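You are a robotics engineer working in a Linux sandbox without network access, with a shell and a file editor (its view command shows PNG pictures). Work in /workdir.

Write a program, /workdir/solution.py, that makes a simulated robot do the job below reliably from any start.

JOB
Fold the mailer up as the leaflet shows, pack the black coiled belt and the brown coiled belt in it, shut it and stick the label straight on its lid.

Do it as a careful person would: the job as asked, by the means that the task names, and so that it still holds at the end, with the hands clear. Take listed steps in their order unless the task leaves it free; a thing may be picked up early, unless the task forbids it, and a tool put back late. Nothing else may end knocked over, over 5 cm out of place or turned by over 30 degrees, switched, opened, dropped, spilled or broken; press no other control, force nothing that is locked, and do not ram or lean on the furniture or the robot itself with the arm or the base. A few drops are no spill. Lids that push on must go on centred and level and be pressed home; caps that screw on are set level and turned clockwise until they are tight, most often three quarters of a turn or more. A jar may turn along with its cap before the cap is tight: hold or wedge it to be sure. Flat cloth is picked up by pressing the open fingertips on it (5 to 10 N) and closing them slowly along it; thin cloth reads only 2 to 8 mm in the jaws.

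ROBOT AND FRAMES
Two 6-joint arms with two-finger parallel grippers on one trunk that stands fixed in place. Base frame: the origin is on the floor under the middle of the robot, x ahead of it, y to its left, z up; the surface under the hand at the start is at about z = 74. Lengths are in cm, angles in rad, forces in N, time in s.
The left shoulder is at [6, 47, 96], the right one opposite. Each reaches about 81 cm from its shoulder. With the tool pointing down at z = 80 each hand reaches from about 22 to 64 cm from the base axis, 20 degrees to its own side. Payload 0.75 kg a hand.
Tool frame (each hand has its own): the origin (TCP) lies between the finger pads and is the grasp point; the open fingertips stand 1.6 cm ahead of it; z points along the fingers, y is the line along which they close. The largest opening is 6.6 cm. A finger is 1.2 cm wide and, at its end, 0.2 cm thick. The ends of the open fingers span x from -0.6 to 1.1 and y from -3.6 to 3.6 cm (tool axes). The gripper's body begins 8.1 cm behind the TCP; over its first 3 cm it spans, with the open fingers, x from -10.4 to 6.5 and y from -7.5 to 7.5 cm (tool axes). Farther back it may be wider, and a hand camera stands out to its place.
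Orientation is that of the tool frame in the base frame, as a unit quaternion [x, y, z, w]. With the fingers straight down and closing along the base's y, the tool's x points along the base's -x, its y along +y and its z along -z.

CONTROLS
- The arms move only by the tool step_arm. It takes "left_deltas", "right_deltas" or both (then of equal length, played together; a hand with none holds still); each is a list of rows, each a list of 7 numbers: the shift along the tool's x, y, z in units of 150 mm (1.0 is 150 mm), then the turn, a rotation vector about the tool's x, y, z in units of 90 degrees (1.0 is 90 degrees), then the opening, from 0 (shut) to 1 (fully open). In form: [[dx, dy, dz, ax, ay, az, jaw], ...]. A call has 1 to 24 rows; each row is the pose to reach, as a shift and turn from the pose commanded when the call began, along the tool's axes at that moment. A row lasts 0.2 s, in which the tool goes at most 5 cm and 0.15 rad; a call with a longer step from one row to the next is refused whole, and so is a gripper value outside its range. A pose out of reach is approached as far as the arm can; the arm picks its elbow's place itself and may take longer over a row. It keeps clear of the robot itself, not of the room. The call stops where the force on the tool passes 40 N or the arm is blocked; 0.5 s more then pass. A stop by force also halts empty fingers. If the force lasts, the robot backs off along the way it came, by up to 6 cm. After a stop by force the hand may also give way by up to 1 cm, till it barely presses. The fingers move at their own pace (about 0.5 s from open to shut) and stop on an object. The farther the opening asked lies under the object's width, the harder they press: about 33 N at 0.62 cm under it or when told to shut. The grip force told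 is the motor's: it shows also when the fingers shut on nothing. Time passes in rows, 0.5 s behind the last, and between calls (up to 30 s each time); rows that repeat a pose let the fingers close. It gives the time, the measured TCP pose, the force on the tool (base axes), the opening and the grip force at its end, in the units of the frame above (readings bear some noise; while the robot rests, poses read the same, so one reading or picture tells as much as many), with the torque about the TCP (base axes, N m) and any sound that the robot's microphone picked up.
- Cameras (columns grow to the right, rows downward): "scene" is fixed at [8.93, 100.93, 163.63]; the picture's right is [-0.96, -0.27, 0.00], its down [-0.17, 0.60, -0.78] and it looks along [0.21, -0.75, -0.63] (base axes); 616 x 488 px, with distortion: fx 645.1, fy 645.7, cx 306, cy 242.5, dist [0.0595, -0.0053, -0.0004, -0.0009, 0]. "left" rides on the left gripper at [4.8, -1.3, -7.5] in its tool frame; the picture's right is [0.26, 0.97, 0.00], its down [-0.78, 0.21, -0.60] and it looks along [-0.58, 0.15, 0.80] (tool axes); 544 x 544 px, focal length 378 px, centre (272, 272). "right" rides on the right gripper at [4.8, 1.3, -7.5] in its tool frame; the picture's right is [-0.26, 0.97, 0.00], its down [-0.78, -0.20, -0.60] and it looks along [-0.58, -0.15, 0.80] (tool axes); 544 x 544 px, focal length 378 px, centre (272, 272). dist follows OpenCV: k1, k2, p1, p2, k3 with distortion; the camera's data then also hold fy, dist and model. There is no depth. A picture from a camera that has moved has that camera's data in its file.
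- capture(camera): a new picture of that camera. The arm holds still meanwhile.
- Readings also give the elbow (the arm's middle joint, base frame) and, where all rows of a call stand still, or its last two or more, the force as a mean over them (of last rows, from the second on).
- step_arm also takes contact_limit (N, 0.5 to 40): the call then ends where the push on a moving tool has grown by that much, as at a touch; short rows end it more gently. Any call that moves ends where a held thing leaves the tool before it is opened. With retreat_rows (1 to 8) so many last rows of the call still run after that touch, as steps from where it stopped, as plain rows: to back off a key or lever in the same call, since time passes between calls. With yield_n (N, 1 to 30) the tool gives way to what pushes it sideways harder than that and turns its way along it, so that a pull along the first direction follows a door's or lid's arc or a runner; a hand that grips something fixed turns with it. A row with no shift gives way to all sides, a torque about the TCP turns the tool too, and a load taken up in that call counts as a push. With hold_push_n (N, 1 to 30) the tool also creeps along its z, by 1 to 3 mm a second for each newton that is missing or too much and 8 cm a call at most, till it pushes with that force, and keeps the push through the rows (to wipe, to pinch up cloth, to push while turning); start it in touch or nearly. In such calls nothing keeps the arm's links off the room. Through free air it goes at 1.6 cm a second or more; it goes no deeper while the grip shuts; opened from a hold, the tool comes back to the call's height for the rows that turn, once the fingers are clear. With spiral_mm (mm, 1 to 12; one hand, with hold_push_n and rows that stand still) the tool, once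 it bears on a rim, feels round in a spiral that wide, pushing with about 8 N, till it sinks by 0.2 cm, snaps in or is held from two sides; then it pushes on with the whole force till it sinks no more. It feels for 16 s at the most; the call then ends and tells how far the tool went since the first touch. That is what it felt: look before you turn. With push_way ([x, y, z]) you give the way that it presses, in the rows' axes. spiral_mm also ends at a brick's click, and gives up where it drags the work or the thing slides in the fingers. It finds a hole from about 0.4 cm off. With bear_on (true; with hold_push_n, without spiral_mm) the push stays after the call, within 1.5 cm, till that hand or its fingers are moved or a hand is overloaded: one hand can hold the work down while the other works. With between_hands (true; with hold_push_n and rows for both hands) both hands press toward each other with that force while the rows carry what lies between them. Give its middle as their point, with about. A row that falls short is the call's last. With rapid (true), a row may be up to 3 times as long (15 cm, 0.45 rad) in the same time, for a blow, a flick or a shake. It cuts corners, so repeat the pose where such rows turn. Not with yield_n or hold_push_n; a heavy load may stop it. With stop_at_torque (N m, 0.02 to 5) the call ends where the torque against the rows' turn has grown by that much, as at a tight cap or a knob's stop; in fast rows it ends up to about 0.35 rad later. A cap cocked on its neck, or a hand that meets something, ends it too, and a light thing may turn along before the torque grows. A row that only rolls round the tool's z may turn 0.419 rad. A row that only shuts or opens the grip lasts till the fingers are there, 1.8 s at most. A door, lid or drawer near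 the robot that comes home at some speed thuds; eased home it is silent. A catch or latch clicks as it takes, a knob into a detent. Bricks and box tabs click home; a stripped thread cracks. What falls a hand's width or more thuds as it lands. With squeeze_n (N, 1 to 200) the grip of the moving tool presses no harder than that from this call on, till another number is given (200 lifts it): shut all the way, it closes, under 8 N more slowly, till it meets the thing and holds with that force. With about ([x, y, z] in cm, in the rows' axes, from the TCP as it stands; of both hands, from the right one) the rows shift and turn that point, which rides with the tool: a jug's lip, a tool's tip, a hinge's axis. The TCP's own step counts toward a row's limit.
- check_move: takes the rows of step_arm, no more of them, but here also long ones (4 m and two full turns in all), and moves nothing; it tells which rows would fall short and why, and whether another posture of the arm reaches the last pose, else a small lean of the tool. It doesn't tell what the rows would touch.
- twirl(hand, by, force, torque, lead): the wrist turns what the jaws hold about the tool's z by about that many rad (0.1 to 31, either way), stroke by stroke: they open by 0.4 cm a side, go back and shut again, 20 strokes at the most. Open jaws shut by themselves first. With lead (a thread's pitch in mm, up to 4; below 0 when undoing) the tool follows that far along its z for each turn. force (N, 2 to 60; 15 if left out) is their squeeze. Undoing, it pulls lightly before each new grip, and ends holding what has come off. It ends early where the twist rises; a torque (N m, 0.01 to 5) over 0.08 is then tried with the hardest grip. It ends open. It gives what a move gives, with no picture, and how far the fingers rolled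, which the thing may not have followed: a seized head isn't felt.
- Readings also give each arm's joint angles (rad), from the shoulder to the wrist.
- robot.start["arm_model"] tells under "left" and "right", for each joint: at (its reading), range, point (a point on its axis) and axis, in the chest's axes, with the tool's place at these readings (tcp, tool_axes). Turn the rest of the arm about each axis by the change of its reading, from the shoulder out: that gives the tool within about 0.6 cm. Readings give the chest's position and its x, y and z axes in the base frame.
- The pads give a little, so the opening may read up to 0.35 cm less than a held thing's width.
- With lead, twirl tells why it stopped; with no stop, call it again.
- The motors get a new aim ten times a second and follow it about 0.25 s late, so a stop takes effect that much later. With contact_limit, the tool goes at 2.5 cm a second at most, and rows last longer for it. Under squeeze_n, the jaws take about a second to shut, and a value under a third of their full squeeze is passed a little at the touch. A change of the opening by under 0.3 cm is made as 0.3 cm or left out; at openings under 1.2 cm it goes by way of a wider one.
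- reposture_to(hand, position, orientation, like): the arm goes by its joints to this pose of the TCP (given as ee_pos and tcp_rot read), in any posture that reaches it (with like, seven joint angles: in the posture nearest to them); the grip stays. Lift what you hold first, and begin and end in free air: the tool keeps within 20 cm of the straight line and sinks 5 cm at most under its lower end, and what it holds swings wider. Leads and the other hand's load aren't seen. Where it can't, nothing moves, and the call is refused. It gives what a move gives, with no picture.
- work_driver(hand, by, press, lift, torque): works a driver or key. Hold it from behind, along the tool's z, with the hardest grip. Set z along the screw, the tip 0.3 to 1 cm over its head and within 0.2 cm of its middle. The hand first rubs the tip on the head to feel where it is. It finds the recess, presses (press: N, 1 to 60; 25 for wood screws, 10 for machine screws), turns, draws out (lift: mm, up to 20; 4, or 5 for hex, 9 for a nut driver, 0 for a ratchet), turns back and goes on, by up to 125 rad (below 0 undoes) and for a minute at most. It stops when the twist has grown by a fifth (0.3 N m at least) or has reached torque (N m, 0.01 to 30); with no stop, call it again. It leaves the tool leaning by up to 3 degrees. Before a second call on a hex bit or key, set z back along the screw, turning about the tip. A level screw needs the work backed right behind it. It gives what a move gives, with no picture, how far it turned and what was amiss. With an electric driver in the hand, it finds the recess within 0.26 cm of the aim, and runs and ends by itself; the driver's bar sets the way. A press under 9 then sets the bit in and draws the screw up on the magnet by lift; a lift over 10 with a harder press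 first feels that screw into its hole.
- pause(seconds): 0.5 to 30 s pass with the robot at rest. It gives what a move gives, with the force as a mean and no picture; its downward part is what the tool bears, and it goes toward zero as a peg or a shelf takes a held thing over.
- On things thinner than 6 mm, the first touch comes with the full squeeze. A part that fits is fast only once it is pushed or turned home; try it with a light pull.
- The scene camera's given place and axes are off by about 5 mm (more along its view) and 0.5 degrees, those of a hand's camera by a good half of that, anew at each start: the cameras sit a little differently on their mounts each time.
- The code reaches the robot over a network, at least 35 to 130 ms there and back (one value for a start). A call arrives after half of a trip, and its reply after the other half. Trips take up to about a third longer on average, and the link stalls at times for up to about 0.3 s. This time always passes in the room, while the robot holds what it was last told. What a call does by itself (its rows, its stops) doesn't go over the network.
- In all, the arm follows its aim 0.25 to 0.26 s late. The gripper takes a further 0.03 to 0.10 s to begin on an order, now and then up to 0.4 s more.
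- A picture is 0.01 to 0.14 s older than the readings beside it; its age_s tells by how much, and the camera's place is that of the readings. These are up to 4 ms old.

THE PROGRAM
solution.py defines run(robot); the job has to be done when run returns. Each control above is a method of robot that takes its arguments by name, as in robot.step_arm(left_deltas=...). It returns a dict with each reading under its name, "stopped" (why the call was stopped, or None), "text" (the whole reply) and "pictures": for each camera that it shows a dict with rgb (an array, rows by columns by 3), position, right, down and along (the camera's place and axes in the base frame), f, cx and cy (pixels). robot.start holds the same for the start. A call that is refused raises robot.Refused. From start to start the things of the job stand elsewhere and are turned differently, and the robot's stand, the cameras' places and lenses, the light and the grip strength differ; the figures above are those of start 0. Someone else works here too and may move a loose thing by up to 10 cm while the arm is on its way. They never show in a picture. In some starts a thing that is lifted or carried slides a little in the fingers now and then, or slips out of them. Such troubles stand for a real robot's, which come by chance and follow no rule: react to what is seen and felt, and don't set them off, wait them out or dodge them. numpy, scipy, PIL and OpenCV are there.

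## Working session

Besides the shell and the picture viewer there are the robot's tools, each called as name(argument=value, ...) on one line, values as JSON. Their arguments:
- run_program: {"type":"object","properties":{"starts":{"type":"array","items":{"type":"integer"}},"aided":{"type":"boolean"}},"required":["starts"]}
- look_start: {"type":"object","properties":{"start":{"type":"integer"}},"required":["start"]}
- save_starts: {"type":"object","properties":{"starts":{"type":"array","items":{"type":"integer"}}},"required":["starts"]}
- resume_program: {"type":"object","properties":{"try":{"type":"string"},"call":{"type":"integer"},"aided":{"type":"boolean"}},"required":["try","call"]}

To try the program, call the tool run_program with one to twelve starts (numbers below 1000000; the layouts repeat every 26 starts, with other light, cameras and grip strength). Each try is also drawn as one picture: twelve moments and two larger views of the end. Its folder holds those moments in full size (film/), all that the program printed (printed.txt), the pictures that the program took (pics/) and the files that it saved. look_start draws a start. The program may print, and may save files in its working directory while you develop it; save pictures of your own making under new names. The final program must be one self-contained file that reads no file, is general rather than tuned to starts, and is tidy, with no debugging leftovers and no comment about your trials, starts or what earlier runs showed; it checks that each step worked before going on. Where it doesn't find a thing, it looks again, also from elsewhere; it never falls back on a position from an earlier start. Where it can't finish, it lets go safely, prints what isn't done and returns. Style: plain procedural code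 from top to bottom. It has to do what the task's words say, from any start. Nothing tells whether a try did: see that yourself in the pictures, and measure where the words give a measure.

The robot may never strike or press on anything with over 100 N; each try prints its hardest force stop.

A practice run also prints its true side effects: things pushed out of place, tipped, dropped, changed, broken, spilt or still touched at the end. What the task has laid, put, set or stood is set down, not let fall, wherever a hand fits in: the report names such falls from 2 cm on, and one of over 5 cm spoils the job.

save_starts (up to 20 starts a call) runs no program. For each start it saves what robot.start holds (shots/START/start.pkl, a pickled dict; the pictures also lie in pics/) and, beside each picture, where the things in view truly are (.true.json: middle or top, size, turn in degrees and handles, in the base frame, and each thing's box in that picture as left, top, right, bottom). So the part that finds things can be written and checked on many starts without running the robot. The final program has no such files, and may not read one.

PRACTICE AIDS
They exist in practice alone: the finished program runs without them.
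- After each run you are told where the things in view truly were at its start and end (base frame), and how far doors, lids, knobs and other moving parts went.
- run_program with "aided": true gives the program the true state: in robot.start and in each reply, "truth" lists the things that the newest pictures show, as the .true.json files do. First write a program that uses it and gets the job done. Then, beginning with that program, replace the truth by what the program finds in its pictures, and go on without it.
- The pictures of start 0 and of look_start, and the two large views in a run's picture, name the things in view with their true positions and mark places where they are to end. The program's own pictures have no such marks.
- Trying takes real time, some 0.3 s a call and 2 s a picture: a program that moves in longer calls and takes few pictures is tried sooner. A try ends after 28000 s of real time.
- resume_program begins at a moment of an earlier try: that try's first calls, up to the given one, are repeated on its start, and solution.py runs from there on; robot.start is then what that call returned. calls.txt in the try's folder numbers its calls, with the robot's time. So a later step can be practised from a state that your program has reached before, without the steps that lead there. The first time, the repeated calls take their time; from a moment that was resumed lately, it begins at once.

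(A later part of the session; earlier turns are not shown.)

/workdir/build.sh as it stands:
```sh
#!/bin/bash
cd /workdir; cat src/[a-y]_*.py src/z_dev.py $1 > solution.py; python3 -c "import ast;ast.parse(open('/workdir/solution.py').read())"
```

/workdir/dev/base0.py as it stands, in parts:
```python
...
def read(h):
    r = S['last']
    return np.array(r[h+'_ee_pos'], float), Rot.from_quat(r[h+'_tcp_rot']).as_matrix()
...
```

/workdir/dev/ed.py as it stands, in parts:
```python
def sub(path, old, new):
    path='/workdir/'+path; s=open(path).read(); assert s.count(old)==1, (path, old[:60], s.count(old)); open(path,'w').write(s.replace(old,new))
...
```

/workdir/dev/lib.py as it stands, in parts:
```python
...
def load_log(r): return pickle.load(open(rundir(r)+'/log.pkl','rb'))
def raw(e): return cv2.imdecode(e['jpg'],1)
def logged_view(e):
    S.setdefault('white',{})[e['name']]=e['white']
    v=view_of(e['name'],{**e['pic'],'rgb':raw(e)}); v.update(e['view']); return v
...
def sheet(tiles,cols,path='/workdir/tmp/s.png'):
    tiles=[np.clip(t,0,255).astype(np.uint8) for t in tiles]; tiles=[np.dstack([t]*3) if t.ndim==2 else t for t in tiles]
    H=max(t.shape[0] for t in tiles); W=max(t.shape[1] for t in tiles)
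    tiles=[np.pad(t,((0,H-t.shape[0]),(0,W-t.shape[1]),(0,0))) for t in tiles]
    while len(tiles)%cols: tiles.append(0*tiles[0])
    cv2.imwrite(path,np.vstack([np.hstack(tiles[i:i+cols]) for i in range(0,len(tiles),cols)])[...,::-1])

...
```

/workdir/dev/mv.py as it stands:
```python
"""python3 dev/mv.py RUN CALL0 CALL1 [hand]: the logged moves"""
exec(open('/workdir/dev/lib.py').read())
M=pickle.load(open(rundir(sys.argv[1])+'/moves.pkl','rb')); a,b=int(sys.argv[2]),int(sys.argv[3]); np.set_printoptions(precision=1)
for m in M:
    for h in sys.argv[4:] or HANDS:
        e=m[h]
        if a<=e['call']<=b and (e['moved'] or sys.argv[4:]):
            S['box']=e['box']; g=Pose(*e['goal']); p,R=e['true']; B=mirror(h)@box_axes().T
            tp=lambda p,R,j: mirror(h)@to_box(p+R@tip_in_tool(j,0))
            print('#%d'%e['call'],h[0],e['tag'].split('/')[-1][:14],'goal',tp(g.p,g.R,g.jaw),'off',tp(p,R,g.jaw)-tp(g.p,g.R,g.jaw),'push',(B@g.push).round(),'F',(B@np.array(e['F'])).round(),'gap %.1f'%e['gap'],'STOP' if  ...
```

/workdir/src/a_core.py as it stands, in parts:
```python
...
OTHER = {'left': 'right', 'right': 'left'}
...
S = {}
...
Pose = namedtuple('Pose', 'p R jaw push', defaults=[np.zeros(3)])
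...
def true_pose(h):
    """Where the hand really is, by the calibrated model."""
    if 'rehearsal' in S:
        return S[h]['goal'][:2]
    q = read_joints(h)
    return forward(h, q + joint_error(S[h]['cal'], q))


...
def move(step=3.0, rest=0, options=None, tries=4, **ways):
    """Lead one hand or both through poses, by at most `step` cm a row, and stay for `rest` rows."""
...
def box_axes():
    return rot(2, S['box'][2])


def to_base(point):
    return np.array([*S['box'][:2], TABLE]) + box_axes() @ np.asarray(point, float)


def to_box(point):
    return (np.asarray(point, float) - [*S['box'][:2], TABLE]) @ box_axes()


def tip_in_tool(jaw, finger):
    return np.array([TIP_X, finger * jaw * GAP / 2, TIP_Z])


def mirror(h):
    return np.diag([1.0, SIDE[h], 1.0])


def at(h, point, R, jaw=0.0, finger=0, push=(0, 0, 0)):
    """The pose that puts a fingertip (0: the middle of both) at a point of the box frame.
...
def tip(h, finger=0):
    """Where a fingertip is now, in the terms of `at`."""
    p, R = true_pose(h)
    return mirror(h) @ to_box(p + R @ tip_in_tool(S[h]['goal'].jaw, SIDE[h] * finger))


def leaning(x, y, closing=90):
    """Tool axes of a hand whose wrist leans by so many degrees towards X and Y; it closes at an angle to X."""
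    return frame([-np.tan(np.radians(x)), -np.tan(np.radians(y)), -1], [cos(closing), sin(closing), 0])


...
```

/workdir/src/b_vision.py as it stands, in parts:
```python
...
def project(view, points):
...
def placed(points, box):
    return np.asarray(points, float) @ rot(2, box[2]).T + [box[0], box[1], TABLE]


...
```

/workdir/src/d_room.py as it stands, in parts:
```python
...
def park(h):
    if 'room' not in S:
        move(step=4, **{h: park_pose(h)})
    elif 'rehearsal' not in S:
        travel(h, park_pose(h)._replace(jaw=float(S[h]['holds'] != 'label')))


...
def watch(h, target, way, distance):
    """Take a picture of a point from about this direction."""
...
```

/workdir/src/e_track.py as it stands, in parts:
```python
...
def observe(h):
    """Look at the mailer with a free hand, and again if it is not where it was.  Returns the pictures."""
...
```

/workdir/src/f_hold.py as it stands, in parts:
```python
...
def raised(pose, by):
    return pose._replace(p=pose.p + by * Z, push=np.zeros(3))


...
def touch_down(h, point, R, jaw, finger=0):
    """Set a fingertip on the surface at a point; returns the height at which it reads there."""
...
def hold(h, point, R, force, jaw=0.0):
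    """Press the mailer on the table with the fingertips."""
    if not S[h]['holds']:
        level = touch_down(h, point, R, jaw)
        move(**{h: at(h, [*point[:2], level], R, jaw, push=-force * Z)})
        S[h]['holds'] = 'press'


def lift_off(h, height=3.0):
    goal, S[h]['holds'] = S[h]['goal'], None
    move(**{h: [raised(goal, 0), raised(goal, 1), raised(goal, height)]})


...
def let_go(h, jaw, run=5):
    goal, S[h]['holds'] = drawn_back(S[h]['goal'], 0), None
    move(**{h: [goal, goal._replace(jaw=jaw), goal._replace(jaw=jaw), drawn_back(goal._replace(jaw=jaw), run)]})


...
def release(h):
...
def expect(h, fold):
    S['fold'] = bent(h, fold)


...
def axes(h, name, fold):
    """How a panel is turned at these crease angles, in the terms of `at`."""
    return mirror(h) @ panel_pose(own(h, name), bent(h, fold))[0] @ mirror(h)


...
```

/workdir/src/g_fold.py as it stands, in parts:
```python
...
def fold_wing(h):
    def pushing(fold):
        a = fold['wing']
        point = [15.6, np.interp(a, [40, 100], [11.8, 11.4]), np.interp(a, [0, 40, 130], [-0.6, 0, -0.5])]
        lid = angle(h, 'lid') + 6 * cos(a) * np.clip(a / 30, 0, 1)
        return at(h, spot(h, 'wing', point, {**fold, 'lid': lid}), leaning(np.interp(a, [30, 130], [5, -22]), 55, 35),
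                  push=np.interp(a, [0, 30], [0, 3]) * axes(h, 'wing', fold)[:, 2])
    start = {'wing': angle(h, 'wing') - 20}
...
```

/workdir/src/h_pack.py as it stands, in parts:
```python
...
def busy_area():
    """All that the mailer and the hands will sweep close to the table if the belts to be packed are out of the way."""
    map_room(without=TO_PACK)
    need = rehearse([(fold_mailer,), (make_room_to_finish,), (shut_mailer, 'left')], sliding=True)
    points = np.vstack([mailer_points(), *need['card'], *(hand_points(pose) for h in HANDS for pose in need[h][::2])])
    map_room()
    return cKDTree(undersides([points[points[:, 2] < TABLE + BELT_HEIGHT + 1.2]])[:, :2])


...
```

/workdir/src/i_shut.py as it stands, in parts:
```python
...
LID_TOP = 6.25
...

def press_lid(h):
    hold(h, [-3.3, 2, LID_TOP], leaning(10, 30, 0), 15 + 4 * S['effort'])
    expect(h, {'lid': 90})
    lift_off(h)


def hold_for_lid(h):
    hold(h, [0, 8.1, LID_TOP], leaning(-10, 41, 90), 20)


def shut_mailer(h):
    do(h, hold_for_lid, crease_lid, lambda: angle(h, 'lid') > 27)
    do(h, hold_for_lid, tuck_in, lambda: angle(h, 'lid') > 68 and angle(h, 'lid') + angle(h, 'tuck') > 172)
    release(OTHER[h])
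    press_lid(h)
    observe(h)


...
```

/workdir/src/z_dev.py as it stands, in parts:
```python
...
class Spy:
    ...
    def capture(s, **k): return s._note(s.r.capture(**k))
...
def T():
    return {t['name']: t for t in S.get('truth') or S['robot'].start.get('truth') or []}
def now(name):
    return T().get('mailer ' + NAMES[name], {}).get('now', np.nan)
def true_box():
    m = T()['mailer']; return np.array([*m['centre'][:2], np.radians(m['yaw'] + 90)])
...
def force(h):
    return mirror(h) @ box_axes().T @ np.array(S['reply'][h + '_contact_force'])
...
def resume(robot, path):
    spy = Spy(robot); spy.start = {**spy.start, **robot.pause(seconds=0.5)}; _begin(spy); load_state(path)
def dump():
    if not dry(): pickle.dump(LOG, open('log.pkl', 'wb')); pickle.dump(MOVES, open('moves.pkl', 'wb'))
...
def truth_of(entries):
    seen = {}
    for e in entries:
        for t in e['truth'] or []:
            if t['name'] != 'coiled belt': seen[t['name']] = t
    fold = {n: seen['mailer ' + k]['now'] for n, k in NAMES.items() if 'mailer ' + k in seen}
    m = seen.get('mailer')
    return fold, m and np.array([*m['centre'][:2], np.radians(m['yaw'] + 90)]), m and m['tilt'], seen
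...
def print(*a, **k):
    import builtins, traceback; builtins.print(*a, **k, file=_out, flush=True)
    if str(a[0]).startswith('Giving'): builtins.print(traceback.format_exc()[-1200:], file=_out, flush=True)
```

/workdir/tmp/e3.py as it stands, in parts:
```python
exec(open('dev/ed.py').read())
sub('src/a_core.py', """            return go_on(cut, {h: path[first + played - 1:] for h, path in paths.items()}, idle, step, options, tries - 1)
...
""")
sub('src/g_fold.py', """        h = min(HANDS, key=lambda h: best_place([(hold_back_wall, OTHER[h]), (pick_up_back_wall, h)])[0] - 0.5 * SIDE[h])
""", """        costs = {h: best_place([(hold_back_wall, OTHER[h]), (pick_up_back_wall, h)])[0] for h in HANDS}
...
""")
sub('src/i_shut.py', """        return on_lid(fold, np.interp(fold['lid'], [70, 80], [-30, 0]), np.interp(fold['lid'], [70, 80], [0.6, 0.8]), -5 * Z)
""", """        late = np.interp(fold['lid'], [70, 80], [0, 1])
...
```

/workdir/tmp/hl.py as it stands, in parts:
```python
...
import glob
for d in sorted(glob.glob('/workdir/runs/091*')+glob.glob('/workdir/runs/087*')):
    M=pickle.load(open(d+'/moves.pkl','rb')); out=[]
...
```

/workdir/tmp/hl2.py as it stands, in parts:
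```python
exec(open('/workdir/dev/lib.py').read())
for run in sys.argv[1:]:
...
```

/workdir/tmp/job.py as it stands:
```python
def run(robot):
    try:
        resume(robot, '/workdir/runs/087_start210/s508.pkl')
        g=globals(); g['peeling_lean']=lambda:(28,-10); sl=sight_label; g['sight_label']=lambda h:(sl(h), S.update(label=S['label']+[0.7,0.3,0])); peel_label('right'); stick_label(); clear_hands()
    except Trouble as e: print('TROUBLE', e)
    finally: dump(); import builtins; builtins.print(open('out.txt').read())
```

View /workdir/tmp/s.png

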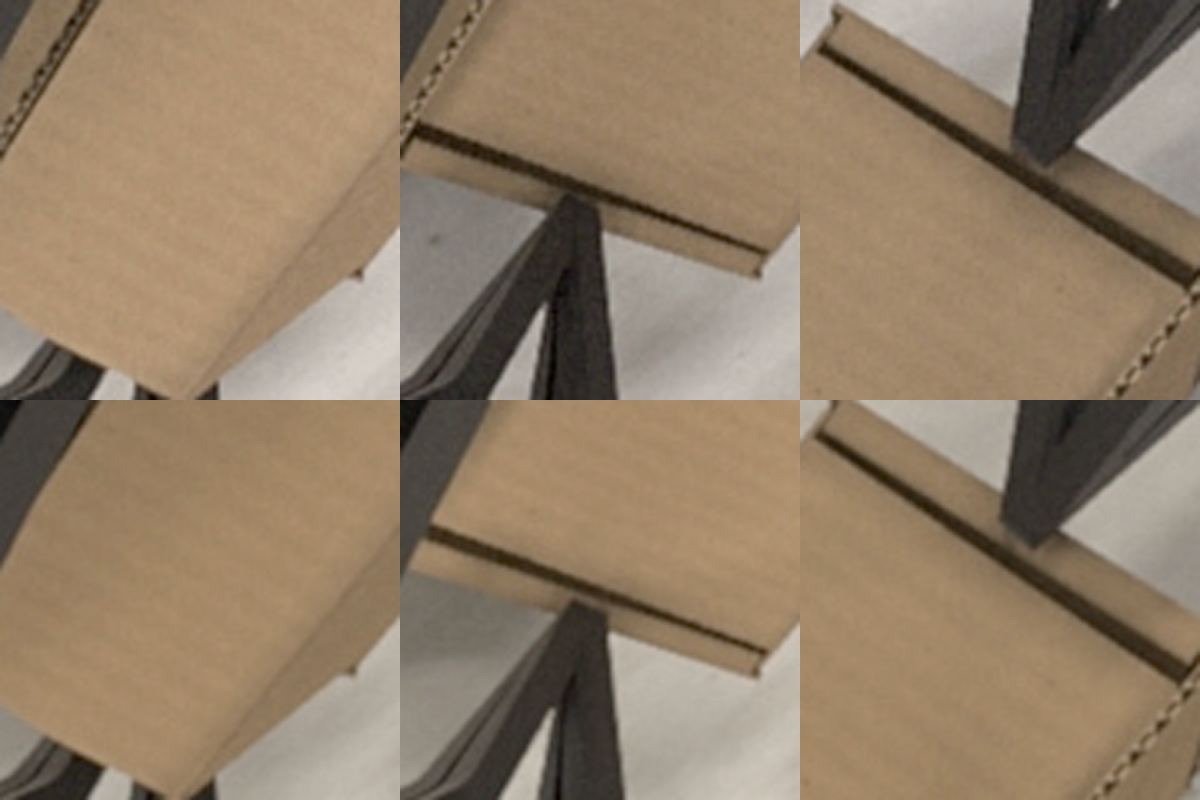

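```bash
cd /workdir; export OMP_NUM_THREADS=1; cat > tmp/cr.py <<'EOF'
exec(open('/workdir/dev/lib.py').read())
import glob
tiles=[]
for d in sorted(glob.glob('/workdir/runs/091*')+glob.glob('/workdir/runs/087*')):
    L=load_log(d.split('/')[-1]); E=[e for e in L if 'shut_mailer' in e['tag']]
    if len(E)<4: continue
    e=E[2]; v=logged_view(e); S['box']=E[4]['box'] if len(E)>4 else e['box']
    y,x=np.mgrid[-7:-10:150j,-2:2:200j]; P=placed(np.dstack([x,y,0*x+6.15]),S['box'])
    im=cv2.remap(raw(e),np.float32(project(v,P)),None,cv2.INTER_CUBIC); im=np.uint8(255*(im/255.)**0.7)
    cv2.putText(im,d[-3:],(4,140),0,0.5,(255,0,0),1); tiles.append(im)
sheet(tiles,6)
EOF
python3 tmp/cr.py
```

```text
(no output)
```

View /workdir/tmp/s.png

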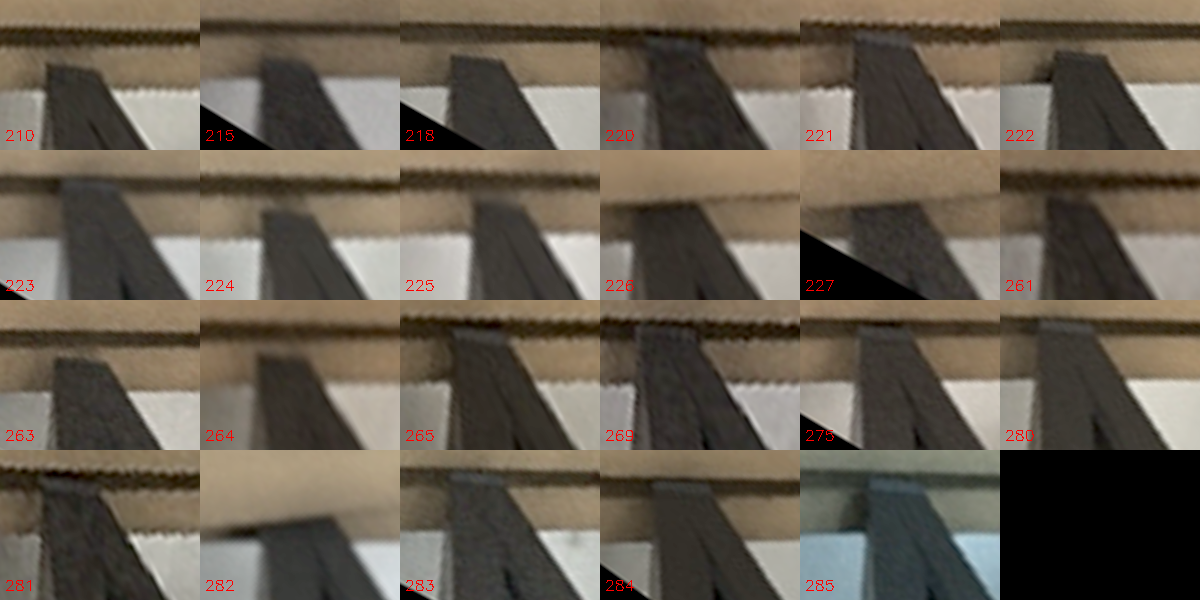

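```bash
cd /workdir; cat dev/rs.sh; ls runs/091_start261/s4[5-9]*.pkl; python3 dev/mv.py 091_start261 469 484 | cut -c1-150
```

```text
#!/bin/bash
# dev/rs.sh STATE 'statements': builds a solution that goes on from a saved state
cd /workdir; cat > tmp/job.py <<EOT
def run(robot):
    try:
        resume(robot, '/workdir/runs/$1.pkl')
        $2
    except Trouble as e: print('TROUBLE', e)
    finally: dump(); import builtins; builtins.print(open('out.txt').read())
EOT
./build.sh tmp/job.py
runs/091_start261/s450.pkl
runs/091_start261/s469.pkl
runs/091_start261/s484.pkl
runs/091_start261/s49.pkl
runs/091_start261/s495.pkl
#470 l travel goal [-9.5 30.7 25.3] off [-0.1  0.  -0.1] push [0. 0. 0.] F [ 3. -3.  1.] gap 6.4 
#471 r travel goal [0.  8.1 9.5] off [-0.4 -0.3 -0.1] push [0. 0. 0.] F [-6.  4.  2.] gap 0.0 
#472 r touch_down goal [0.  8.1 7.7] off [-0.3 -0.3 -0.1] push [0. 0. 0.] F [ 1. -2.  1.] gap 0.0 
#473 r touch_down goal [0.  8.1 6.3] off [-0.4 -0.2  0.1] push [0. 0. 0.] F [-5.  3.  6.] gap 0.0 
#474 r hold goal [0.  8.1 6.4] off [-0.4 -0.2 -0.2] push [  0.   0. -20.] F [ 2. -1. 19.] gap 0.0 
#475 l travel goal [ 7.  1. 19.] off [ 0.1 -0.2  0.1] push [0. 0. 0.] F [-7.  7. -2.] gap 0.0 
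#476 l crease_lid goal [ 7.  1. 14.] off [-0.  -0.1  0.3] push [0. 0. 0.] F [1. 1. 3.] gap 0.0 
#477 l crease_lid goal [-2.4  1.   9.2] off [ 0.1  0.2 -0.2] push [-1. -0. -3.] F [ 1. -1.  4.] gap 0.0 
#479 l crease_lid goal [ 2.4  1.  13.7] off [ 0.2  0.2 -0. ] push [0. 0. 0.] F [-4.  6. -1.] gap 0.0 
#480 l lift_off goal [ 2.4  1.  17.7] off [ 0.3  0.  -0.1] push [0. 0. 0.] F [ 1. -0. -3.] gap 0.0 
#481 l travel goal [-7.1  8.5 22.4] off [-0.1 -0.  -0.1] push [0. 0. 0.] F [ 2. -7. -0.] gap 6.6 
#483 l travel goal [-1.8 18.5 17.6] off [-0.1 -0.   0. ] push [0. 0. 0.] F [ 5. -1. -2.] gap 6.6 
```

```bash
cd /workdir; cat > tmp/job.py <<'EOF'
def tilt():
    view = watch('left', to_base([0, -3, 5]), box_axes() @ [-0.6, 0.1, 0.8], 30)
    return T()['mailer']['tilt'] if 'mailer' in T() else None, now('right top')
def ramp(R, jaw=0.0, top=30):
    h = 'right'; level = touch_down(h, [0, 8.1, LID_TOP], R, jaw); zs = []
    for f in range(6, top + 1, 3):
        move(**{h: at(h, [0, 8.1, level], R, jaw, push=-f * Z)}); zs.append('%d:%.2f' % (f, tip(h)[2]))
    print(' '.join(zs), tip(h), force(h)); lift_off(h, 2); print('  after', tilt())
def run(robot):
    try:
        resume(robot, '/workdir/runs/091_start261/s469.pkl')
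        park('left')
        ramp(leaning(-10, 41, 101.5), top=21)
        ramp(leaning(-10, 41, 101.5), top=27)
        ramp(leaning(-10, 41, 90), top=15)
        ramp(leaning(-10, 41, 90), top=27)
    except Trouble as e: print('TROUBLE', e)
    finally: dump(); import builtins; builtins.print(open('out.txt').read())
EOF
./build.sh tmp/job.py
```

```text
(no output)
```

resume_program(try="091_start261", call=469, aided=true)

```text
start 261: the program ran to its end; ended at 1358 s after 55 calls; force stops 0; side effects: none; picture: runs/092_start261/film.png
truly, at the start (base frame, cm): mailer middle [37.0, -4.6, 74.1], turned -124.0 degrees; coiled belt middle [55.3, 24.9, 74.9], turned 30.0 degrees; mailer inside top [37.3, -4.8, 74.3], turned -124.0 degrees; coiled belt middle [30.1, 36.6, 74.9], turned -123.0 degrees; label middle [43.9, -31.5, 81.5], turned -128.0 degrees; coiled belt middle [43.4, 30.8, 74.9], turned -130.0 degrees; mailer left front ear middle [36.3, 8.8, 74.1], turned to -0.0 degrees (shut 90.0, open 0.0); mailer left inner wall middle [47.1, 10.6, 74.1], turned to -0.0 degrees (shut 90.0, open 0.0); mailer left wall top middle [45.4, 8.0, 74.1], turned to -0.0 degrees (shut 90.0, open 0.0); mailer left outer wall middle [43.5, 5.2, 74.1], turned to -0.0 degrees (shut 90.0, open 0.0); mailer right front ear middle [24.4, -9.1, 74.1], turned to -0.0 degrees (shut 90.0, open 0.0); mailer right outer wall middle [30.5, -14.4, 74.1], turned to -0.0 degrees (shut 90.0, open 0.0); mailer right wall top middle [28.7, -17.2, 74.1], turned to -0.0 degrees (shut 90.0, open 0.0); mailer right inner wall middle [26.9, -19.8, 74.1], turned to -0.0 degrees (shut 90.0, open 0.0); mailer front wall middle [30.3, -0.1, 74.1], turned to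 0.0 degrees (shut 90.0, open 0.0); mailer right back ear middle [37.7, -17.9, 74.1], turned to 0.0 degrees (shut 90.0, open 0.0)
truly, at the end (base frame, cm): mailer middle [42.1, 7.5, 74.2], turned -68.0 degrees; coiled belt middle [41.6, 13.1, 75.2], turned 35.0 degrees; mailer inside top [42.5, 7.7, 74.3], turned -68.0 degrees; coiled belt middle [43.7, 6.5, 75.2], turned -164.0 degrees; label middle [43.9, -31.5, 81.5], turned -128.0 degrees; mailer right wall top middle [45.4, -0.4, 80.0], turned to 95.0 degrees (shut 90.0, open 0.0); mailer right lid wing middle [47.9, 2.0, 85.1], turned to 99.4 degrees (shut 90.0, open 0.0); mailer right outer wall middle [45.5, -0.7, 77.1], turned to 89.5 degrees (shut 90.0, open 0.0); mailer right inner wall middle [45.2, 0.0, 77.1], turned to 84.3 degrees (shut 90.0, open 0.0); mailer right front ear middle [42.7, -1.5, 77.0], turned to 89.4 degrees (shut 90.0, open 0.0); mailer lid middle [47.0, 9.6, 85.0], turned to -1.0 degrees (shut 90.0, open 0.0); mailer front wall middle [37.3, 5.5, 77.1], turned to 89.6 degrees (shut 90.0, open 0.0); mailer back wall middle [46.9, 9.5, 77.1], turned to 89.5 degrees (shut 90.0, open 0.0); mailer tuck flap middle [45.0, 8.7, 91.1], turned to 66.8 degrees (shut 90.0, open 0.0); mailer left lid wing middle [42.2, 15.6, 85.1], turned to 98.6 degrees (shut 90.0, open 0.0); mailer left wall top middle [38.8, 15.4, 80.1], turned to 87.8 degrees (shut 90.0, open 0.0)
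truly, parts that move: mailer left front ear turns from 90 (shut) to 0 (open) degrees: -0 at the start, -29.6 to 139.1 on the way, 89.4 at the end; mailer left inner wall turns from 90 (shut) to 0 (open) degrees: -0 at the start, -0.1 to 109.9 on the way, 91.5 at the end; mailer left wall top turns from 90 (shut) to 0 (open) degrees: -0 at the start, -1 to 97.3 on the way, 87.8 at the end; mailer left outer wall turns from 90 (shut) to 0 (open) degrees: -0 at the start, -1.5 to 90.5 on the way, 89.5 at the end; mailer right front ear turns from 90 (shut) to 0 (open) degrees: -0 at the start, -29.6 to 132.8 on the way, 89.4 at the end; mailer right outer wall turns from 90 (shut) to 0 (open) degrees: -0 at the start, -11 to 90.5 on the way, 89.5 at the end; mailer right wall top turns from 90 (shut) to 0 (open) degrees: -0 at the start, -0.7 to 99.3 on the way, 95 at the end; mailer right inner wall turns from 90 (shut) to 0 (open) degrees: -0 at the start, -0 to 109 on the way, 84.3 at the end
6:6.31 9:6.30 12:6.18 15:6.16 18:6.14 21:6.14 [-0.23  7.83  6.14] [ 4.16 -3.33 20.1 ]
  after (0, 95.0)
    ramp/touch_down touch -0.02 0.6 -0.22
6:6.20 9:6.18 12:6.18 15:6.17 18:6.14 21:6.12 24:6.11 27:6.10 [-0.27  8.08  6.1 ] [-0.53 -0.41 26.2 ]
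  after (6, 95.2)
    ramp/touch_down touch -0.06 0.6 -0.42
6:6.06 9:6.06 12:6.03 15:6.03 [-0.21  7.91  6.03] [-1.46  1.13 17.9 ]
  after (0, 95.0)
    ramp/touch_down touch 0.06 0.6 -0.45
6:6.05 9:6.05 12:6.04 15:6.03 18:6.02 21:6.02 24:5.98 27:5.98 [-0.23  7.92  5.98] [-0.66 -1.26 27.8 ]
  after (0, 95.0)
```

```bash
cd /workdir; grep -h "shut_mailer" runs/091*/out.txt runs/087*/out.txt | grep moved | cut -c1-120; cat > tmp/e4.py <<'EOF'
exec(open('dev/ed.py').read())
sub('src/i_shut.py', '''def press_lid(h):
    hold(h, [-3.3, 2, LID_TOP], leaning(10, 30, 0), 15 + 4 * S['effort'])
    expect(h, {'lid': 90})
    lift_off(h)
''', '''def press_lid(h):
    """Press the lid home.  The other hand leaves under the first press, since its tips can stick in the card."""
    for y in (-2.5, 2):
        hold(h, [-3.3, y, LID_TOP], leaning(10, 30, 0), 15 + 4 * S['effort'])
        if S[OTHER[h]]['holds']:
            let_go(OTHER[h], 0.0)
        expect(h, {'lid': 90})
        lift_off(h)
''')
sub('src/i_shut.py', "    release(OTHER[h])\n    press_lid(h)\n", "    press_lid(h)\n")
EOF
python3 tmp/e4.py; cat > tmp/job.py <<'EOF'
def tilt():
    view = watch('left', to_base([0, -3, 5]), box_axes() @ [-0.6, 0.1, 0.8], 30)
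    return T()['mailer']['tilt'] if 'mailer' in T() else None, now('right top'), now('lid'), true_box() * [1, 1, 57.3] if 'mailer' in T() else None
def run(robot):
    try:
        resume(robot, '/workdir/runs/091_start261/s495.pkl')
        print(tilt()); press_lid('left'); print('released', tilt()); observe('left')
        for y in (8.2, 8.3, 8.1, 8.25, 8.35, 8.15):
            hold('right', [0, y, LID_TOP], leaning(-10, 41, 90), 26); g = S['right']['goal']
            move(right=[raised(g, 0), raised(g, 1.5)]); t = tilt(); print(y, t)
            if t[0]:
                move(right=g); press_lid('left'); print('released', tilt()); observe('left')
            else: lift_off('right')
    except Trouble as e: print('TROUBLE', e)
    finally: dump(); import builtins; builtins.print(open('out.txt').read())
EOF
./build.sh tmp/job.py
```

```text
shut_lid/shut_mailer t=1299 #488 moved [ 0.6 -0.4 -2.2] |  
```

resume_program(try="091_start261", call=495, aided=true)

```text
start 261: the program ran to its end; ended at 1551 s after 99 calls; force stops 0; side effects: none; picture: runs/093_start261/film.png
truly, at the start (base frame, cm): mailer middle [37.0, -4.6, 74.1], turned -124.0 degrees; coiled belt middle [55.3, 24.9, 74.9], turned 30.0 degrees; mailer inside top [37.3, -4.8, 74.3], turned -124.0 degrees; coiled belt middle [30.1, 36.6, 74.9], turned -123.0 degrees; label middle [43.9, -31.5, 81.5], turned -128.0 degrees; coiled belt middle [43.4, 30.8, 74.9], turned -130.0 degrees; mailer left front ear middle [36.3, 8.8, 74.1], turned to -0.0 degrees (shut 90.0, open 0.0); mailer left inner wall middle [47.1, 10.6, 74.1], turned to -0.0 degrees (shut 90.0, open 0.0); mailer left wall top middle [45.4, 8.0, 74.1], turned to -0.0 degrees (shut 90.0, open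 0.0); mailer left outer wall middle [43.5, 5.2, 74.1], turned to -0.0 degrees (shut 90.0, open 0.0); mailer right front ear middle [24.4, -9.1, 74.1], turned to -0.0 degrees (shut 90.0, open 0.0); mailer right outer wall middle [30.5, -14.4, 74.1], turned to -0.0 degrees (shut 90.0, open 0.0); mailer right wall top middle [28.7, -17.2, 74.1], turned to -0.0 degrees (shut 90.0, open 0.0); mailer right inner wall middle [26.9, -19.8, 74.1], turned to -0.0 degrees (shut 90.0, open 0.0); mailer front wall middle [30.3, -0.1, 74.1], turned to 0.0 degrees (shut 90.0, open 0.0); mailer right back ear middle [37.7, -17.9, 74.1], turned to 0.0 degrees (shut 90.0, open 0.0)
truly, at the end (base frame, cm): mailer middle [41.3, 6.5, 74.2], turned -80.0 degrees; label middle [43.9, -31.5, 81.5], turned -128.0 degrees; mailer right wall top middle [42.8, -1.9, 80.0], turned to 95.0 degrees (shut 90.0, open 0.0); mailer right lid wing middle [42.7, -0.7, 77.7], turned to 99.4 degrees (shut 90.0, open 0.0); mailer right outer wall middle [42.8, -2.2, 77.1], turned to 89.5 degrees (shut 90.0, open 0.0); mailer right inner wall middle [42.7, -1.5, 77.1], turned to 84.3 degrees (shut 90.0, open 0.0); mailer right front ear middle [39.9, -2.4, 77.0], turned to 89.4 degrees (shut 90.0, open 0.0); mailer lid middle [41.3, 6.5, 79.8], turned to 91.5 degrees (shut 90.0, open 0.0); mailer tuck flap middle [36.5, 5.6, 77.0], turned to 88.1 degrees (shut 90.0, open 0.0); mailer front wall middle [36.2, 5.6, 77.1], turned to 89.3 degrees (shut 90.0, open 0.0); mailer back wall middle [46.3, 7.4, 77.1], turned to 91.0 degrees (shut 90.0, open 0.0); mailer left lid wing middle [40.1, 13.8, 77.7], turned to 98.8 degrees (shut 90.0, open 0.0); mailer left wall top middle [39.8, 14.9, 80.1], turned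 to 87.8 degrees (shut 90.0, open 0.0); mailer left inner wall middle [39.9, 14.5, 77.2], turned to 91.5 degrees (shut 90.0, open 0.0); mailer left outer wall middle [39.7, 15.2, 77.1], turned to 89.5 degrees (shut 90.0, open 0.0); mailer leaflet middle [71.9, -2.1, 87.3], turned -88.0 degrees
truly, parts that move: mailer left front ear turns from 90 (shut) to 0 (open) degrees: -0 at the start, -0 to 89.4 on the way, 89.4 at the end; mailer left inner wall turns from 90 (shut) to 0 (open) degrees: -0 at the start, -0 to 91.5 on the way, 91.5 at the end; mailer left wall top turns from 90 (shut) to 0 (open) degrees: -0 at the start, -0 to 87.8 on the way, 87.8 at the end; mailer left outer wall turns from 90 (shut) to 0 (open) degrees: -0 at the start, -0 to 89.5 on the way, 89.5 at the end; mailer right front ear turns from 90 (shut) to 0 (open) degrees: -0 at the start, -0 to 89.5 on the way, 89.4 at the end; mailer right outer wall turns from 90 (shut) to 0 (open) degrees: -0 at the start, -0 to 90.5 on the way, 89.5 at the end; mailer right wall top turns from 90 (shut) to 0 (open) degrees: -0 at the start, -0 to 95.3 on the way, 95 at the end; mailer right inner wall turns from 90 (shut) to 0 (open) degrees: -0 at the start, -0 to 96.7 on the way, 84.3 at the end
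(0, 95.3, 91.4, array([42.7,  7.9, 11. ]))
    hold/touch_down touch 0.01 0.6 -0.31
    hold/touch_down touch 0.01 0.6 -0.3
released (0, 92.8, 91.5, array([42.4,  7.4,  8. ]))
 t=1414 #520 moved [-0.3 -0.5 -3. ] |   ERR:rw=90/100
8.2 (0, 95.0, 91.5, array([42.4,  7.3,  9. ]))
8.3 (0, 94.9, 91.5, array([42.4,  7.3,  8. ]))
8.1 (5, 95.0, 91.5, array([42.4,  6.8, 12. ]))
    hold/touch_down touch 0.03 0.6 -0.27
    hold/touch_down touch 0.05 0.6 -0.28
released (0, 93.8, 91.5, array([41.3,  6.5, 10. ]))
 t=1506 #567 moved [-1.2 -0.9  1.7] |  
8.25 (0, 94.9, 91.5, array([41.3,  6.5, 10. ]))
8.35 (0, 94.9, 91.5, array([41.3,  6.5, 10. ]))
    hold/touch_down touch 0.18 0.6 -0.22
8.15 (0, 95.0, 91.5, array([41.3,  6.5, 10. ]))
```

```bash
cd /workdir/runs; for s in 280 282 269 281; do echo == $s; grep -E "fold_lid_flaps|wing|tuck" 091_start$s/out.txt | cut -c1-140 | head -9; done; cd ..; export OMP_NUM_THREADS=1; python3 dev/mv.py 091_start269 362 370 | cut -c1-150; grep -B3 -A6 "stopped in row 3" runs/091_start275/out.txt | cut -c1-130 | head -12
```

```text
== 280
fold_mailer/fold_lid_flaps t=923 #338 |  
fold_mailer/fold_lid_flaps t=960 #349 moved [-1.2 -0.5 -6.6] | rw=23  AGREE 0.24
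Trying to fold the right wing: fold wing did not work
fold_lid_flaps/take_over t=1034 #375 |  
fold_mailer/fold_lid_flaps t=1071 #387 | rw=100  tilt 1
fold_lid_flaps/take_over t=1095 #395 |  
fold_mailer/fold_lid_flaps t=1138 #407 |  
shut_lid/shut_mailer t=1349 #484 | tuck=85 
label_lid/stick_label t=1395 #502 | tuck=100 rw=97 
== 282
fold_mailer/fold_lid_flaps t=959 #367 |  
fold_mailer/fold_lid_flaps t=996 #378 moved [-0.9 -0.4 -3.4] | rw=29 
Trying to fold the right wing: fold wing did not work
fold_lid_flaps/take_over t=1069 #404 |   AGREE 0.24 tilt 1
fold_mailer/fold_lid_flaps t=1105 #415 |   tilt 1
fold_lid_flaps/take_over t=1128 #423 |   AGREE 0.24
fold_mailer/fold_lid_flaps t=1171 #435 | lw=102 
shut_lid/shut_mailer t=1392 #515 |   ERR:tuck=87/98 ERR:rw=90/108
label_lid/stick_label t=1437 #534 | tuck=106 rw=95  ERR:tuck=106/88
== 269
fold_mailer/fold_lid_flaps t=933 #361 |  
fold_mailer/fold_lid_flaps t=969 #372 moved [-1.  -0.5 -4.5] | lid=2 rw=32  AGREE 0.24 tilt 1
Trying to fold the right wing: fold wing did not work
fold_lid_flaps/take_over t=1040 #398 |   AGREE 0.22
fold_mailer/fold_lid_flaps t=1075 #409 |  
fold_lid_flaps/take_over t=1098 #417 |   tilt 1
fold_mailer/fold_lid_flaps t=1141 #429 |  
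shut_lid/shut_mailer t=1354 #506 | tuck=84 lw=97 
lay_label/sight_held_label t=1432 #538 | tuck=65 lw=88  ERR:tuck=65/88 ERR:lw=88/98
== 281
  >> fold_tuck_flap ('right',) [39.1 11.8  8.2] 0.0
fold_mailer/fold_lid_flaps t=1178 #449 |  
fold_mailer/fold_lid_flaps t=1220 #461 | rw=-5  AGREE 0.24 ERR:ri=90/99
fold_mailer/fold_lid_flaps t=1258 #472 | rw=101  ERR:ri=90/99
fold_lid_flaps/take_over t=1282 #480 |   ERR:ri=90/100
fold_mailer/fold_lid_flaps t=1325 #492 |  
lay_label/sight_held_label t=1604 #600 | tuck=63 lw=88  AGREE 0.23 ERR:tuck=63/88
label_lid/stick_label t=1669 #631 | tuck=85 
#362 r travel goal [ 7.8 14.4 12.8] off [-0.2 -0.   0. ] push [0. 0. 0.] F [-7.  3.  2.] gap 0.0 
#363 r fold_wing goal [ 7.6 11.2 10.5] off [-0.3 -0.2  0.2] push [0. 0. 0.] F [-7.  3.  1.] gap 0.0 
#364 r fold_wing goal [ 4.2  4.3 10.8] off [2.1 1.6 0.3] push [ 3. -1. -0.] F [-4.  6.  3.] gap 0.0 
#366 r fold_wing goal [ 1.6  9.3 10.6] off [-0.1 -0.2  0.4] push [-1. -3.  0.] F [-4.  4.  1.] gap 0.0 
#367 r let_go goal [ 1.3 13.4 13.5] off [0.3 0.1 0.2] push [0. 0. 0.] F [ 6. -4. -3.] gap 0.0 
#368 r travel goal [-7.1  7.6 22.6] off [-0.2 -0.1 -0.1] push [0. 0. 0.] F [ 4. -9. -1.] gap 6.6 
#370 r travel goal [-2.7 16.5 18.7] off [0.2 0.2 0.1] push [0. 0. 0.] F [ 8. -4. -0.] gap 6.6 
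fold_mailer/raise_back_wall t=316 #141 moved [-0.2 -0.1 -3.7] |  
    pry_front_wall/pry pry -0.09 66.0 0.06
fold_mailer/stand_front_wall t=359 #160 |  
  ** stand_front_wall/overfold_front_wall t=371 stopped in row 3 (left hand) : the force on the tool passed its limit at 40 N (the
Trying to stand the front wall up: stopped in row 3 (left hand): the force on the tool passed its limit at 40 N (the readings are 
fold_mailer/recover t=400 #176 | front=18 
fold_mailer/recover t=415 #181 |  
    hold/touch_down touch 0.4 0.6 -0.28
fold_mailer/stand_front_wall t=471 #201 | lfe=-20 rfe=-19 rbe=-19  ERR:rbe=-19/0
  >> overfold_back_wall ('left',) [46.3 13.4 11. ] 0.59
    stand_back_wall/drag drag ([-3, 18], np.float64(0.1)) ([-3, 18], np.float64(0.1))
```

```bash
cd /workdir; export OMP_NUM_THREADS=1; cat > tmp/wg.py <<'EOF'
exec(open('/workdir/dev/lib.py').read())
import glob
np.set_printoptions(precision=1)
for d in sorted(glob.glob('/workdir/runs/091*')+glob.glob('/workdir/runs/087*')):
    M=pickle.load(open(d+'/moves.pkl','rb')); L=load_log(d.split('/')[-1])
    for h in ('right',):
      idx=[i for i,m in enumerate(M) if m[h]['moved'] and m[h]['tag'].endswith('fold_wing')]
      if len(idx)<3: continue
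      a,b=M[idx[0]][h],M[idx[1]][h]; S['box']=a['box']; out=[]
      for e in (a,b):
        g=Pose(*e['goal']); p,R=e['true']; tp=lambda p,R: mirror(h)@to_box(p+R@tip_in_tool(0,0)); out+=[tp(p,R)-tp(g.p,g.R)]
      g=Pose(*a['goal']); E=[e for e in L if e['call']<a['call']]; f,tb,tilt,_=truth_of(E[-2:]); E2=[e for e in L if e['call']>a['call']][:2]; f2=truth_of(E2)[0]
      F=E2[0]['fold']; P=pickle.load(open(d+'/s%d.pkl'%E[-1]['call'],'rb'))
      print(d[-3:],'start',tp(g.p,g.R),'off',*out,'est w/lid/back %.0f %.0f %.0f'%(P['fold'][h+' wing'],P['fold']['lid'],P['fold']['back']),'true',[f.get(n) for n in (h+' wing','lid','back')],'->',f2.get(h+' wing'))
EOF
python3 tmp/wg.py; python3 dev/mv.py 091_start275 160 168 | cut -c1-150
```

```text
210 start [ 7.6 11.2 10.5] off [-0.3 -0.3  0.1] [0.4 0.2 0.2] est w/lid/back -4 -2 90 true [-0.6, -1.2, 89.4] -> 99.7
215 start [ 7.6 11.2 10.5] off [-0.2 -0.2  0.2] [0.2 0.  0.2] est w/lid/back -3 -2 90 true [-0.7, -1.4, 89.2] -> 98.7
218 start [ 7.5 11.2 10.6] off [-0.2 -0.2  0.3] [0.3 0.2 0.2] est w/lid/back -3 -1 91 true [-1.0, -0.6, 89.7] -> 97.8
220 start [ 7.6 11.2 10.5] off [-0.3 -0.2  0.1] [0.5 0.3 0.2] est w/lid/back -4 -2 90 true [-0.9, -0.9, 89.3] -> 99.7
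221 start [ 7.7 11.2 10.5] off [-0.4 -0.2  0.2] [0.3 0.4 0.3] est w/lid/back -3 -3 90 true [-1.4, -1.4, 89.0] -> 100.3
222 start [ 7.6 11.2 10.5] off [-0.1 -0.1  0. ] [ 0.4  0.3 -0.1] est w/lid/back -3 -2 90 true [-0.4, -1.1, 89.2] -> 98.9
223 start [ 7.6 11.1 10.6] off [-0.4 -0.3  0.4] [0.4 0.2 0.4] est w/lid/back -5 -1 91 true [-1.3, -0.3, 89.3] -> 99.6
224 start [ 7.6 11.2 10.5] off [-0.3 -0.1  0.1] [0.4 0.3 0.1] est w/lid/back -4 -3 91 true [-1.4, -1.2, 89.3] -> 99.9
225 start [ 7.6 11.1 10.5] off [-0.2 -0.3  0. ] [0.2 0.2 0.2] est w/lid/back -4 -1 90 true [-1.3, -1.0, 89.3] -> 98.6
226 start [ 7.6 11.2 10.5] off [-0.6 -0.4  0. ] [0.1 0.2 0.2] est w/lid/back -2 -2 90 true [0.1, -1.4, 89.3] -> 98.9
227 start [ 7.5 11.1 10.5] off [-0.4 -0.3  0.1] [0.4 0.2 0.4] est w/lid/back -5 -3 92 true [-0.4, -1.3, 89.3] -> 99.0
261 start [ 7.6 11.2 10.5] off [-0.4 -0.2  0.1] [0.4 0.3 0.1] est w/lid/back -3 -2 90 true [-0.4, -1.3, 89.3] -> 99.7
263 start [ 7.5 11.2 10.5] off [-0.3 -0.3 -0. ] [0.4 0.3 0.2] est w/lid/back -3 -2 90 true [0.1, -0.7, 89.4] -> 98.5
264 start [ 7.6 11.1 10.5] off [-0.3 -0.2  0.2] [0.5 0.3 0.2] est w/lid/back -4 -2 90 true [-1.4, -1.0, 89.3] -> 100.0
265 start [ 7.6 11.2 10.5] off [-0.2 -0.4  0.1] [0.3 0.2 0.2] est w/lid/back -3 -2 90 true [-0.9, -1.3, 89.3] -> 100.0
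269 start [ 7.6 11.2 10.5] off [-0.3 -0.2  0.2] [2.1 1.6 0.3] est w/lid/back -4 -2 90 true [-0.7, -1.3, 89.3] -> 32.1
275 start [ 7.7 11.1 10.5] off [-0.3 -0.2  0.3] [0.3 0.3 0.4] est w/lid/back -5 -3 90 true [-1.4, -1.2, 89.3] -> 99.8
280 start [ 7.7 11.1 10.5] off [-0.4 -0.2  0.1] [2.  1.6 0.3] est w/lid/back -4 -3 90 true [-1.4, -1.4, 89.2] -> 24.4
281 start [ 7.6 11.1 10.5] off [-0.3 -0.2  0.3] [0.5 0.3 0.3] est w/lid/back -5 -1 90 true [-0.7, -0.8, 89.5] -> 99.8
282 start [ 7.6 11.2 10.5] off [-0.3 -0.4  0.1] [1.8 1.7 0.5] est w/lid/back -2 -1 90 true [-1.3, -0.9, 89.3] -> 30.3
283 start [ 7.6 11.1 10.5] off [-0.3 -0.4  0.2] [0.3 0.2 0.2] est w/lid/back -5 -3 91 true [-1.3, -1.2, 89.3] -> 99.4
284 start [ 7.6 11.2 10.5] off [-0.5 -0.2  0.2] [0.2 0.3 0.4] est w/lid/back -3 -3 91 true [0.1, -1.2, 89.2] -> 99.4
285 start [ 7.5 11.2 10.6] off [-0.3 -0.3 -0.1] [0.3 0.3 0. ] est w/lid/back -3 0 89 true [0.1, -0.9, 89.3] -> 99.2
#161 l travel goal [-10.1  -1.3  10. ] off [-0.1  0.1 -0.2] push [0. 0. 0.] F [ 5. -4. -3.] gap 3.6 
#162 l travel goal [-10.4  -2.2   3.7] off [0.  0.1 0. ] push [0. 0. 0.] F [ 1. -1.  2.] gap 3.3 
#163 l touch_down goal [-10.4  -2.2   1.9] off [-0.1  0.1  0.1] push [0. 0. 0.] F [ 1. -0.  2.] gap 3.3 
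#164 l touch_down goal [-10.4  -2.2   0.3] off [-0.2  0.2  0.3] push [0. 0. 0.] F [-10.   6.  16.] gap 3.3 
#165 l overfold_front goal [-10.4  -2.1   0.6] off [0. 0. 0.] push [0. 0. 0.] F [ 1. -1.  1.] gap 3.3 STOP
#166 r overfold_front goal [3.4 6.6 0.6] off [-0.1  0.3 -0.3] push [  0.   0. -28.] F [ 4. -6. 26.] gap 0.0 
#167 l back_off goal [-12.   -1.5   5.3] off [-0.1  0.1 -0.2] push [0. 0. 0.] F [ 4. -4. -4.] gap 3.3 
#168 l travel goal [-22.3  18.9  25.3] off [-0.3 -0.  -0.2] push [0. 0. 0.] F [ 1. -0. -3.] gap 6.6 
```

```bash
cd /workdir; cat > tmp/job.py <<'EOF'
_bend = bend
def bend(h, folds, pose_for, step=1.5):
    if len(folds) == 2 and 'wing' in folds[0]:
        for a in (10, 30, 45, 60, 75, 90, 110, 135, 165):
            _bend(h, [{'wing': a}], pose_for, step=1)
            S['robot'].capture(camera='scene'); g = S[h]['goal']
            print(a, now('right wing'), 'lid', now('lid'), 'tip', tip(h), 'off', mirror(h) @ (to_box(true_pose(h)[0]) - to_box(g.p)), 'F', force(h).round(), (true_box() - S['box']) * [1, 1, 57.3] if 'mailer' in T() else '')
    else: _bend(h, folds, pose_for, step)
def run(robot):
    try:
        resume(robot, '/workdir/runs/091_start280/s338.pkl')
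        fold_wing('right'); observe('right')
    except Trouble as e: print('TROUBLE', e)
    finally: dump(); import builtins; builtins.print(open('out.txt').read())
EOF
./build.sh tmp/job.py
```

```text
(no output)
```

resume_program(try="091_start280", call=338, aided=true)

```text
start 280: the program ran to its end; ended at 974 s after 29 calls; force stops 0; side effects: pk box left side is still touched; pk box left inner is still touched; pk box front is still touched; picture: runs/094_start280/film.png
truly, at the start (base frame, cm): mailer middle [33.8, 1.6, 74.1], turned -84.0 degrees; coiled belt middle [61.7, 25.5, 74.9], turned -159.0 degrees; mailer inside top [34.2, 1.7, 74.3], turned -84.0 degrees; coiled belt middle [31.9, 36.9, 74.9], turned 130.0 degrees; label middle [37.5, -29.2, 81.5], turned -101.0 degrees; mailer right front ear middle [26.9, -9.9, 74.1], turned to -0.0 degrees (shut 90.0, open 0.0); mailer left inner wall middle [32.0, 19.8, 74.1], turned to -0.0 degrees (shut 90.0, open 0.0); mailer front wall middle [25.8, 0.8, 74.1], turned to 0.0 degrees (shut 90.0, open 0.0); mailer right outer wall middle [35.0, -10.1, 74.1], turned to -0.0 degrees (shut 90.0, open 0.0); mailer left wall top middle [32.3, 16.6, 74.1], turned to -0.0 degrees (shut 90.0, open 0.0); mailer right wall top middle [35.3, -13.4, 74.1], turned to -0.0 degrees (shut 90.0, open 0.0); mailer left outer wall middle [32.6, 13.4, 74.1], turned to -0.0 degrees (shut 90.0, open 0.0); mailer right inner wall middle [35.6, -16.6, 74.1], turned to -0.0 degrees (shut 90.0, open 0.0); mailer left back ear middle [40.7, 13.1, 74.1], turned to 0.0 degrees (shut 90.0, open 0.0); mailer right back ear middle [42.8, -8.3, 74.1], turned to 0.0 degrees (shut 90.0, open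 0.0); coiled belt middle [48.4, 30.8, 74.9], turned -130.0 degrees
truly, at the end (base frame, cm): mailer middle [36.0, 11.9, 74.2], turned -89.0 degrees; coiled belt middle [56.1, 38.5, 74.9], turned -160.0 degrees; mailer inside top [36.4, 11.9, 74.3], turned -89.0 degrees; coiled belt middle [31.9, 36.9, 74.9], turned 130.0 degrees; label middle [37.5, -29.2, 81.5], turned -101.0 degrees; mailer left wall top middle [35.8, 20.4, 80.0], turned to 94.4 degrees (shut 90.0, open 0.0); mailer left front ear middle [32.9, 20.4, 77.0], turned to 89.5 degrees (shut 90.0, open 0.0); mailer left inner wall middle [35.8, 20.1, 77.1], turned to 86.1 degrees (shut 90.0, open 0.0); mailer left outer wall middle [35.8, 20.7, 77.1], turned to 90.0 degrees (shut 90.0, open 0.0); mailer left back ear middle [38.7, 20.5, 76.9], turned to 89.5 degrees (shut 90.0, open 0.0); mailer left lid wing middle [40.6, 21.9, 85.1], turned to 1.3 degrees (shut 90.0, open 0.0); mailer front wall middle [30.8, 11.8, 77.1], turned to 88.6 degrees (shut 90.0, open 0.0); mailer back wall middle [41.1, 12.0, 77.1], turned to 90.8 degrees (shut 90.0, open 0.0); mailer right lid wing middle [40.2, 2.4, 85.0], turned to 26.1 degrees (shut 90.0, open 0.0); mailer lid middle [40.9, 12.0, 85.0], turned to 1.2 degrees (shut 90.0, open 0.0); mailer tuck flap middle [38.3, 12.0, 91.0], turned to 66.2 degrees (shut 90.0, open 0.0)
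truly, parts that move: mailer right front ear turns from 90 (shut) to 0 (open) degrees: -0 at the start, -26.9 to 139.7 on the way, 89.4 at the end; mailer left inner wall turns from 90 (shut) to 0 (open) degrees: -0 at the start, -0.3 to 109.8 on the way, 86.1 at the end; mailer front wall turns from 90 (shut) to 0 (open) degrees: 0 at the start, 0 to 146 on the way, 88.6 at the end; mailer right outer wall turns from 90 (shut) to 0 (open) degrees: -0 at the start, -8.6 to 90.5 on the way, 89.6 at the end; mailer left wall top turns from 90 (shut) to 0 (open) degrees: -0 at the start, -0.2 to 96.3 on the way, 94.4 at the end; mailer right wall top turns from 90 (shut) to 0 (open) degrees: -0 at the start, -0.7 to 99.2 on the way, 82.1 at the end; mailer left outer wall turns from 90 (shut) to 0 (open) degrees: -0 at the start, -0.6 to 90.5 on the way, 90 at the end; mailer right inner wall turns from 90 (shut) to 0 (open) degrees: -0 at the start, -0 to 111.1 on the way, 97.2 at the end
10 5.4 lid nan tip [ 4.88 11.81 10.42] off [-0.15 -0.02 -0.18] F [ 8. -3. -4.] [-0.48 -0.11 -1.17]
30 19.2 lid nan tip [ 3.04 11.53 10.36] off [-0.07  0.14 -0.14] F [ 9. -2. -4.] [-0.58 -0.21 -2.17]
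45 36.1 lid nan tip [ 2.01 10.8  10.44] off [-0.2   0.1  -0.06] F [ 9. -2. -1.] [-0.58 -0.21 -2.17]
60 40.8 lid nan tip [ 2.04 10.28 10.48] off [ 0.26  0.39 -0.09] F [ 9. -1.  0.] [-0.68 -0.21 -2.17]
75 47.1 lid nan tip [ 2.22  9.71 10.56] off [ 0.66  0.69 -0.1 ] F [10. -1. -0.] [-0.58 -0.21 -2.17]
90 52.3 lid nan tip [ 2.64  9.14 10.63] off [ 1.06  1.02 -0.12] F [ 9. -1. -0.] [-0.58 -0.11 -1.17]
110 42.5 lid 6.6 tip [ 3.53  8.37 11.07] off [1.64 1.43 0.19] F [-2.  8.  1.] [-0.58 -0.11 -1.17]
135 42.8 lid 6.2 tip [ 4.63  7.16 11.38] off [1.95 1.62 0.46] F [-5. 11.  5.] [-0.48 -0.11 -1.17]
165 44.2 lid 4.5 tip [ 6.19  5.87 11.08] off [1.91 1.57 0.31] F [-5.  8.  3.] [-0.38 -0.01 -0.17]
 t=974 #366 moved [-1.3 -0.4 -6. ] | lid=1 rw=25
```

```bash
cd /workdir; cat > tmp/e5.py <<'EOF'
exec(open('dev/ed.py').read())
sub('src/g_fold.py', "np.interp(a, [40, 100], [11.8, 11.4])", "np.interp(a, [70, 120], [11.8, 11.4])")
sub('src/g_fold.py', "push=np.interp(a, [0, 30], [0, 3]) * axes(h, 'wing', fold)[:, 2])", "push=np.interp(a, [0, 50, 100, 150], [0, 6, 6, 3]) * axes(h, 'wing', fold)[:, 2])")
EOF
python3 tmp/e5.py; ./build.sh tmp/job.py
```

```text
(no output)
```

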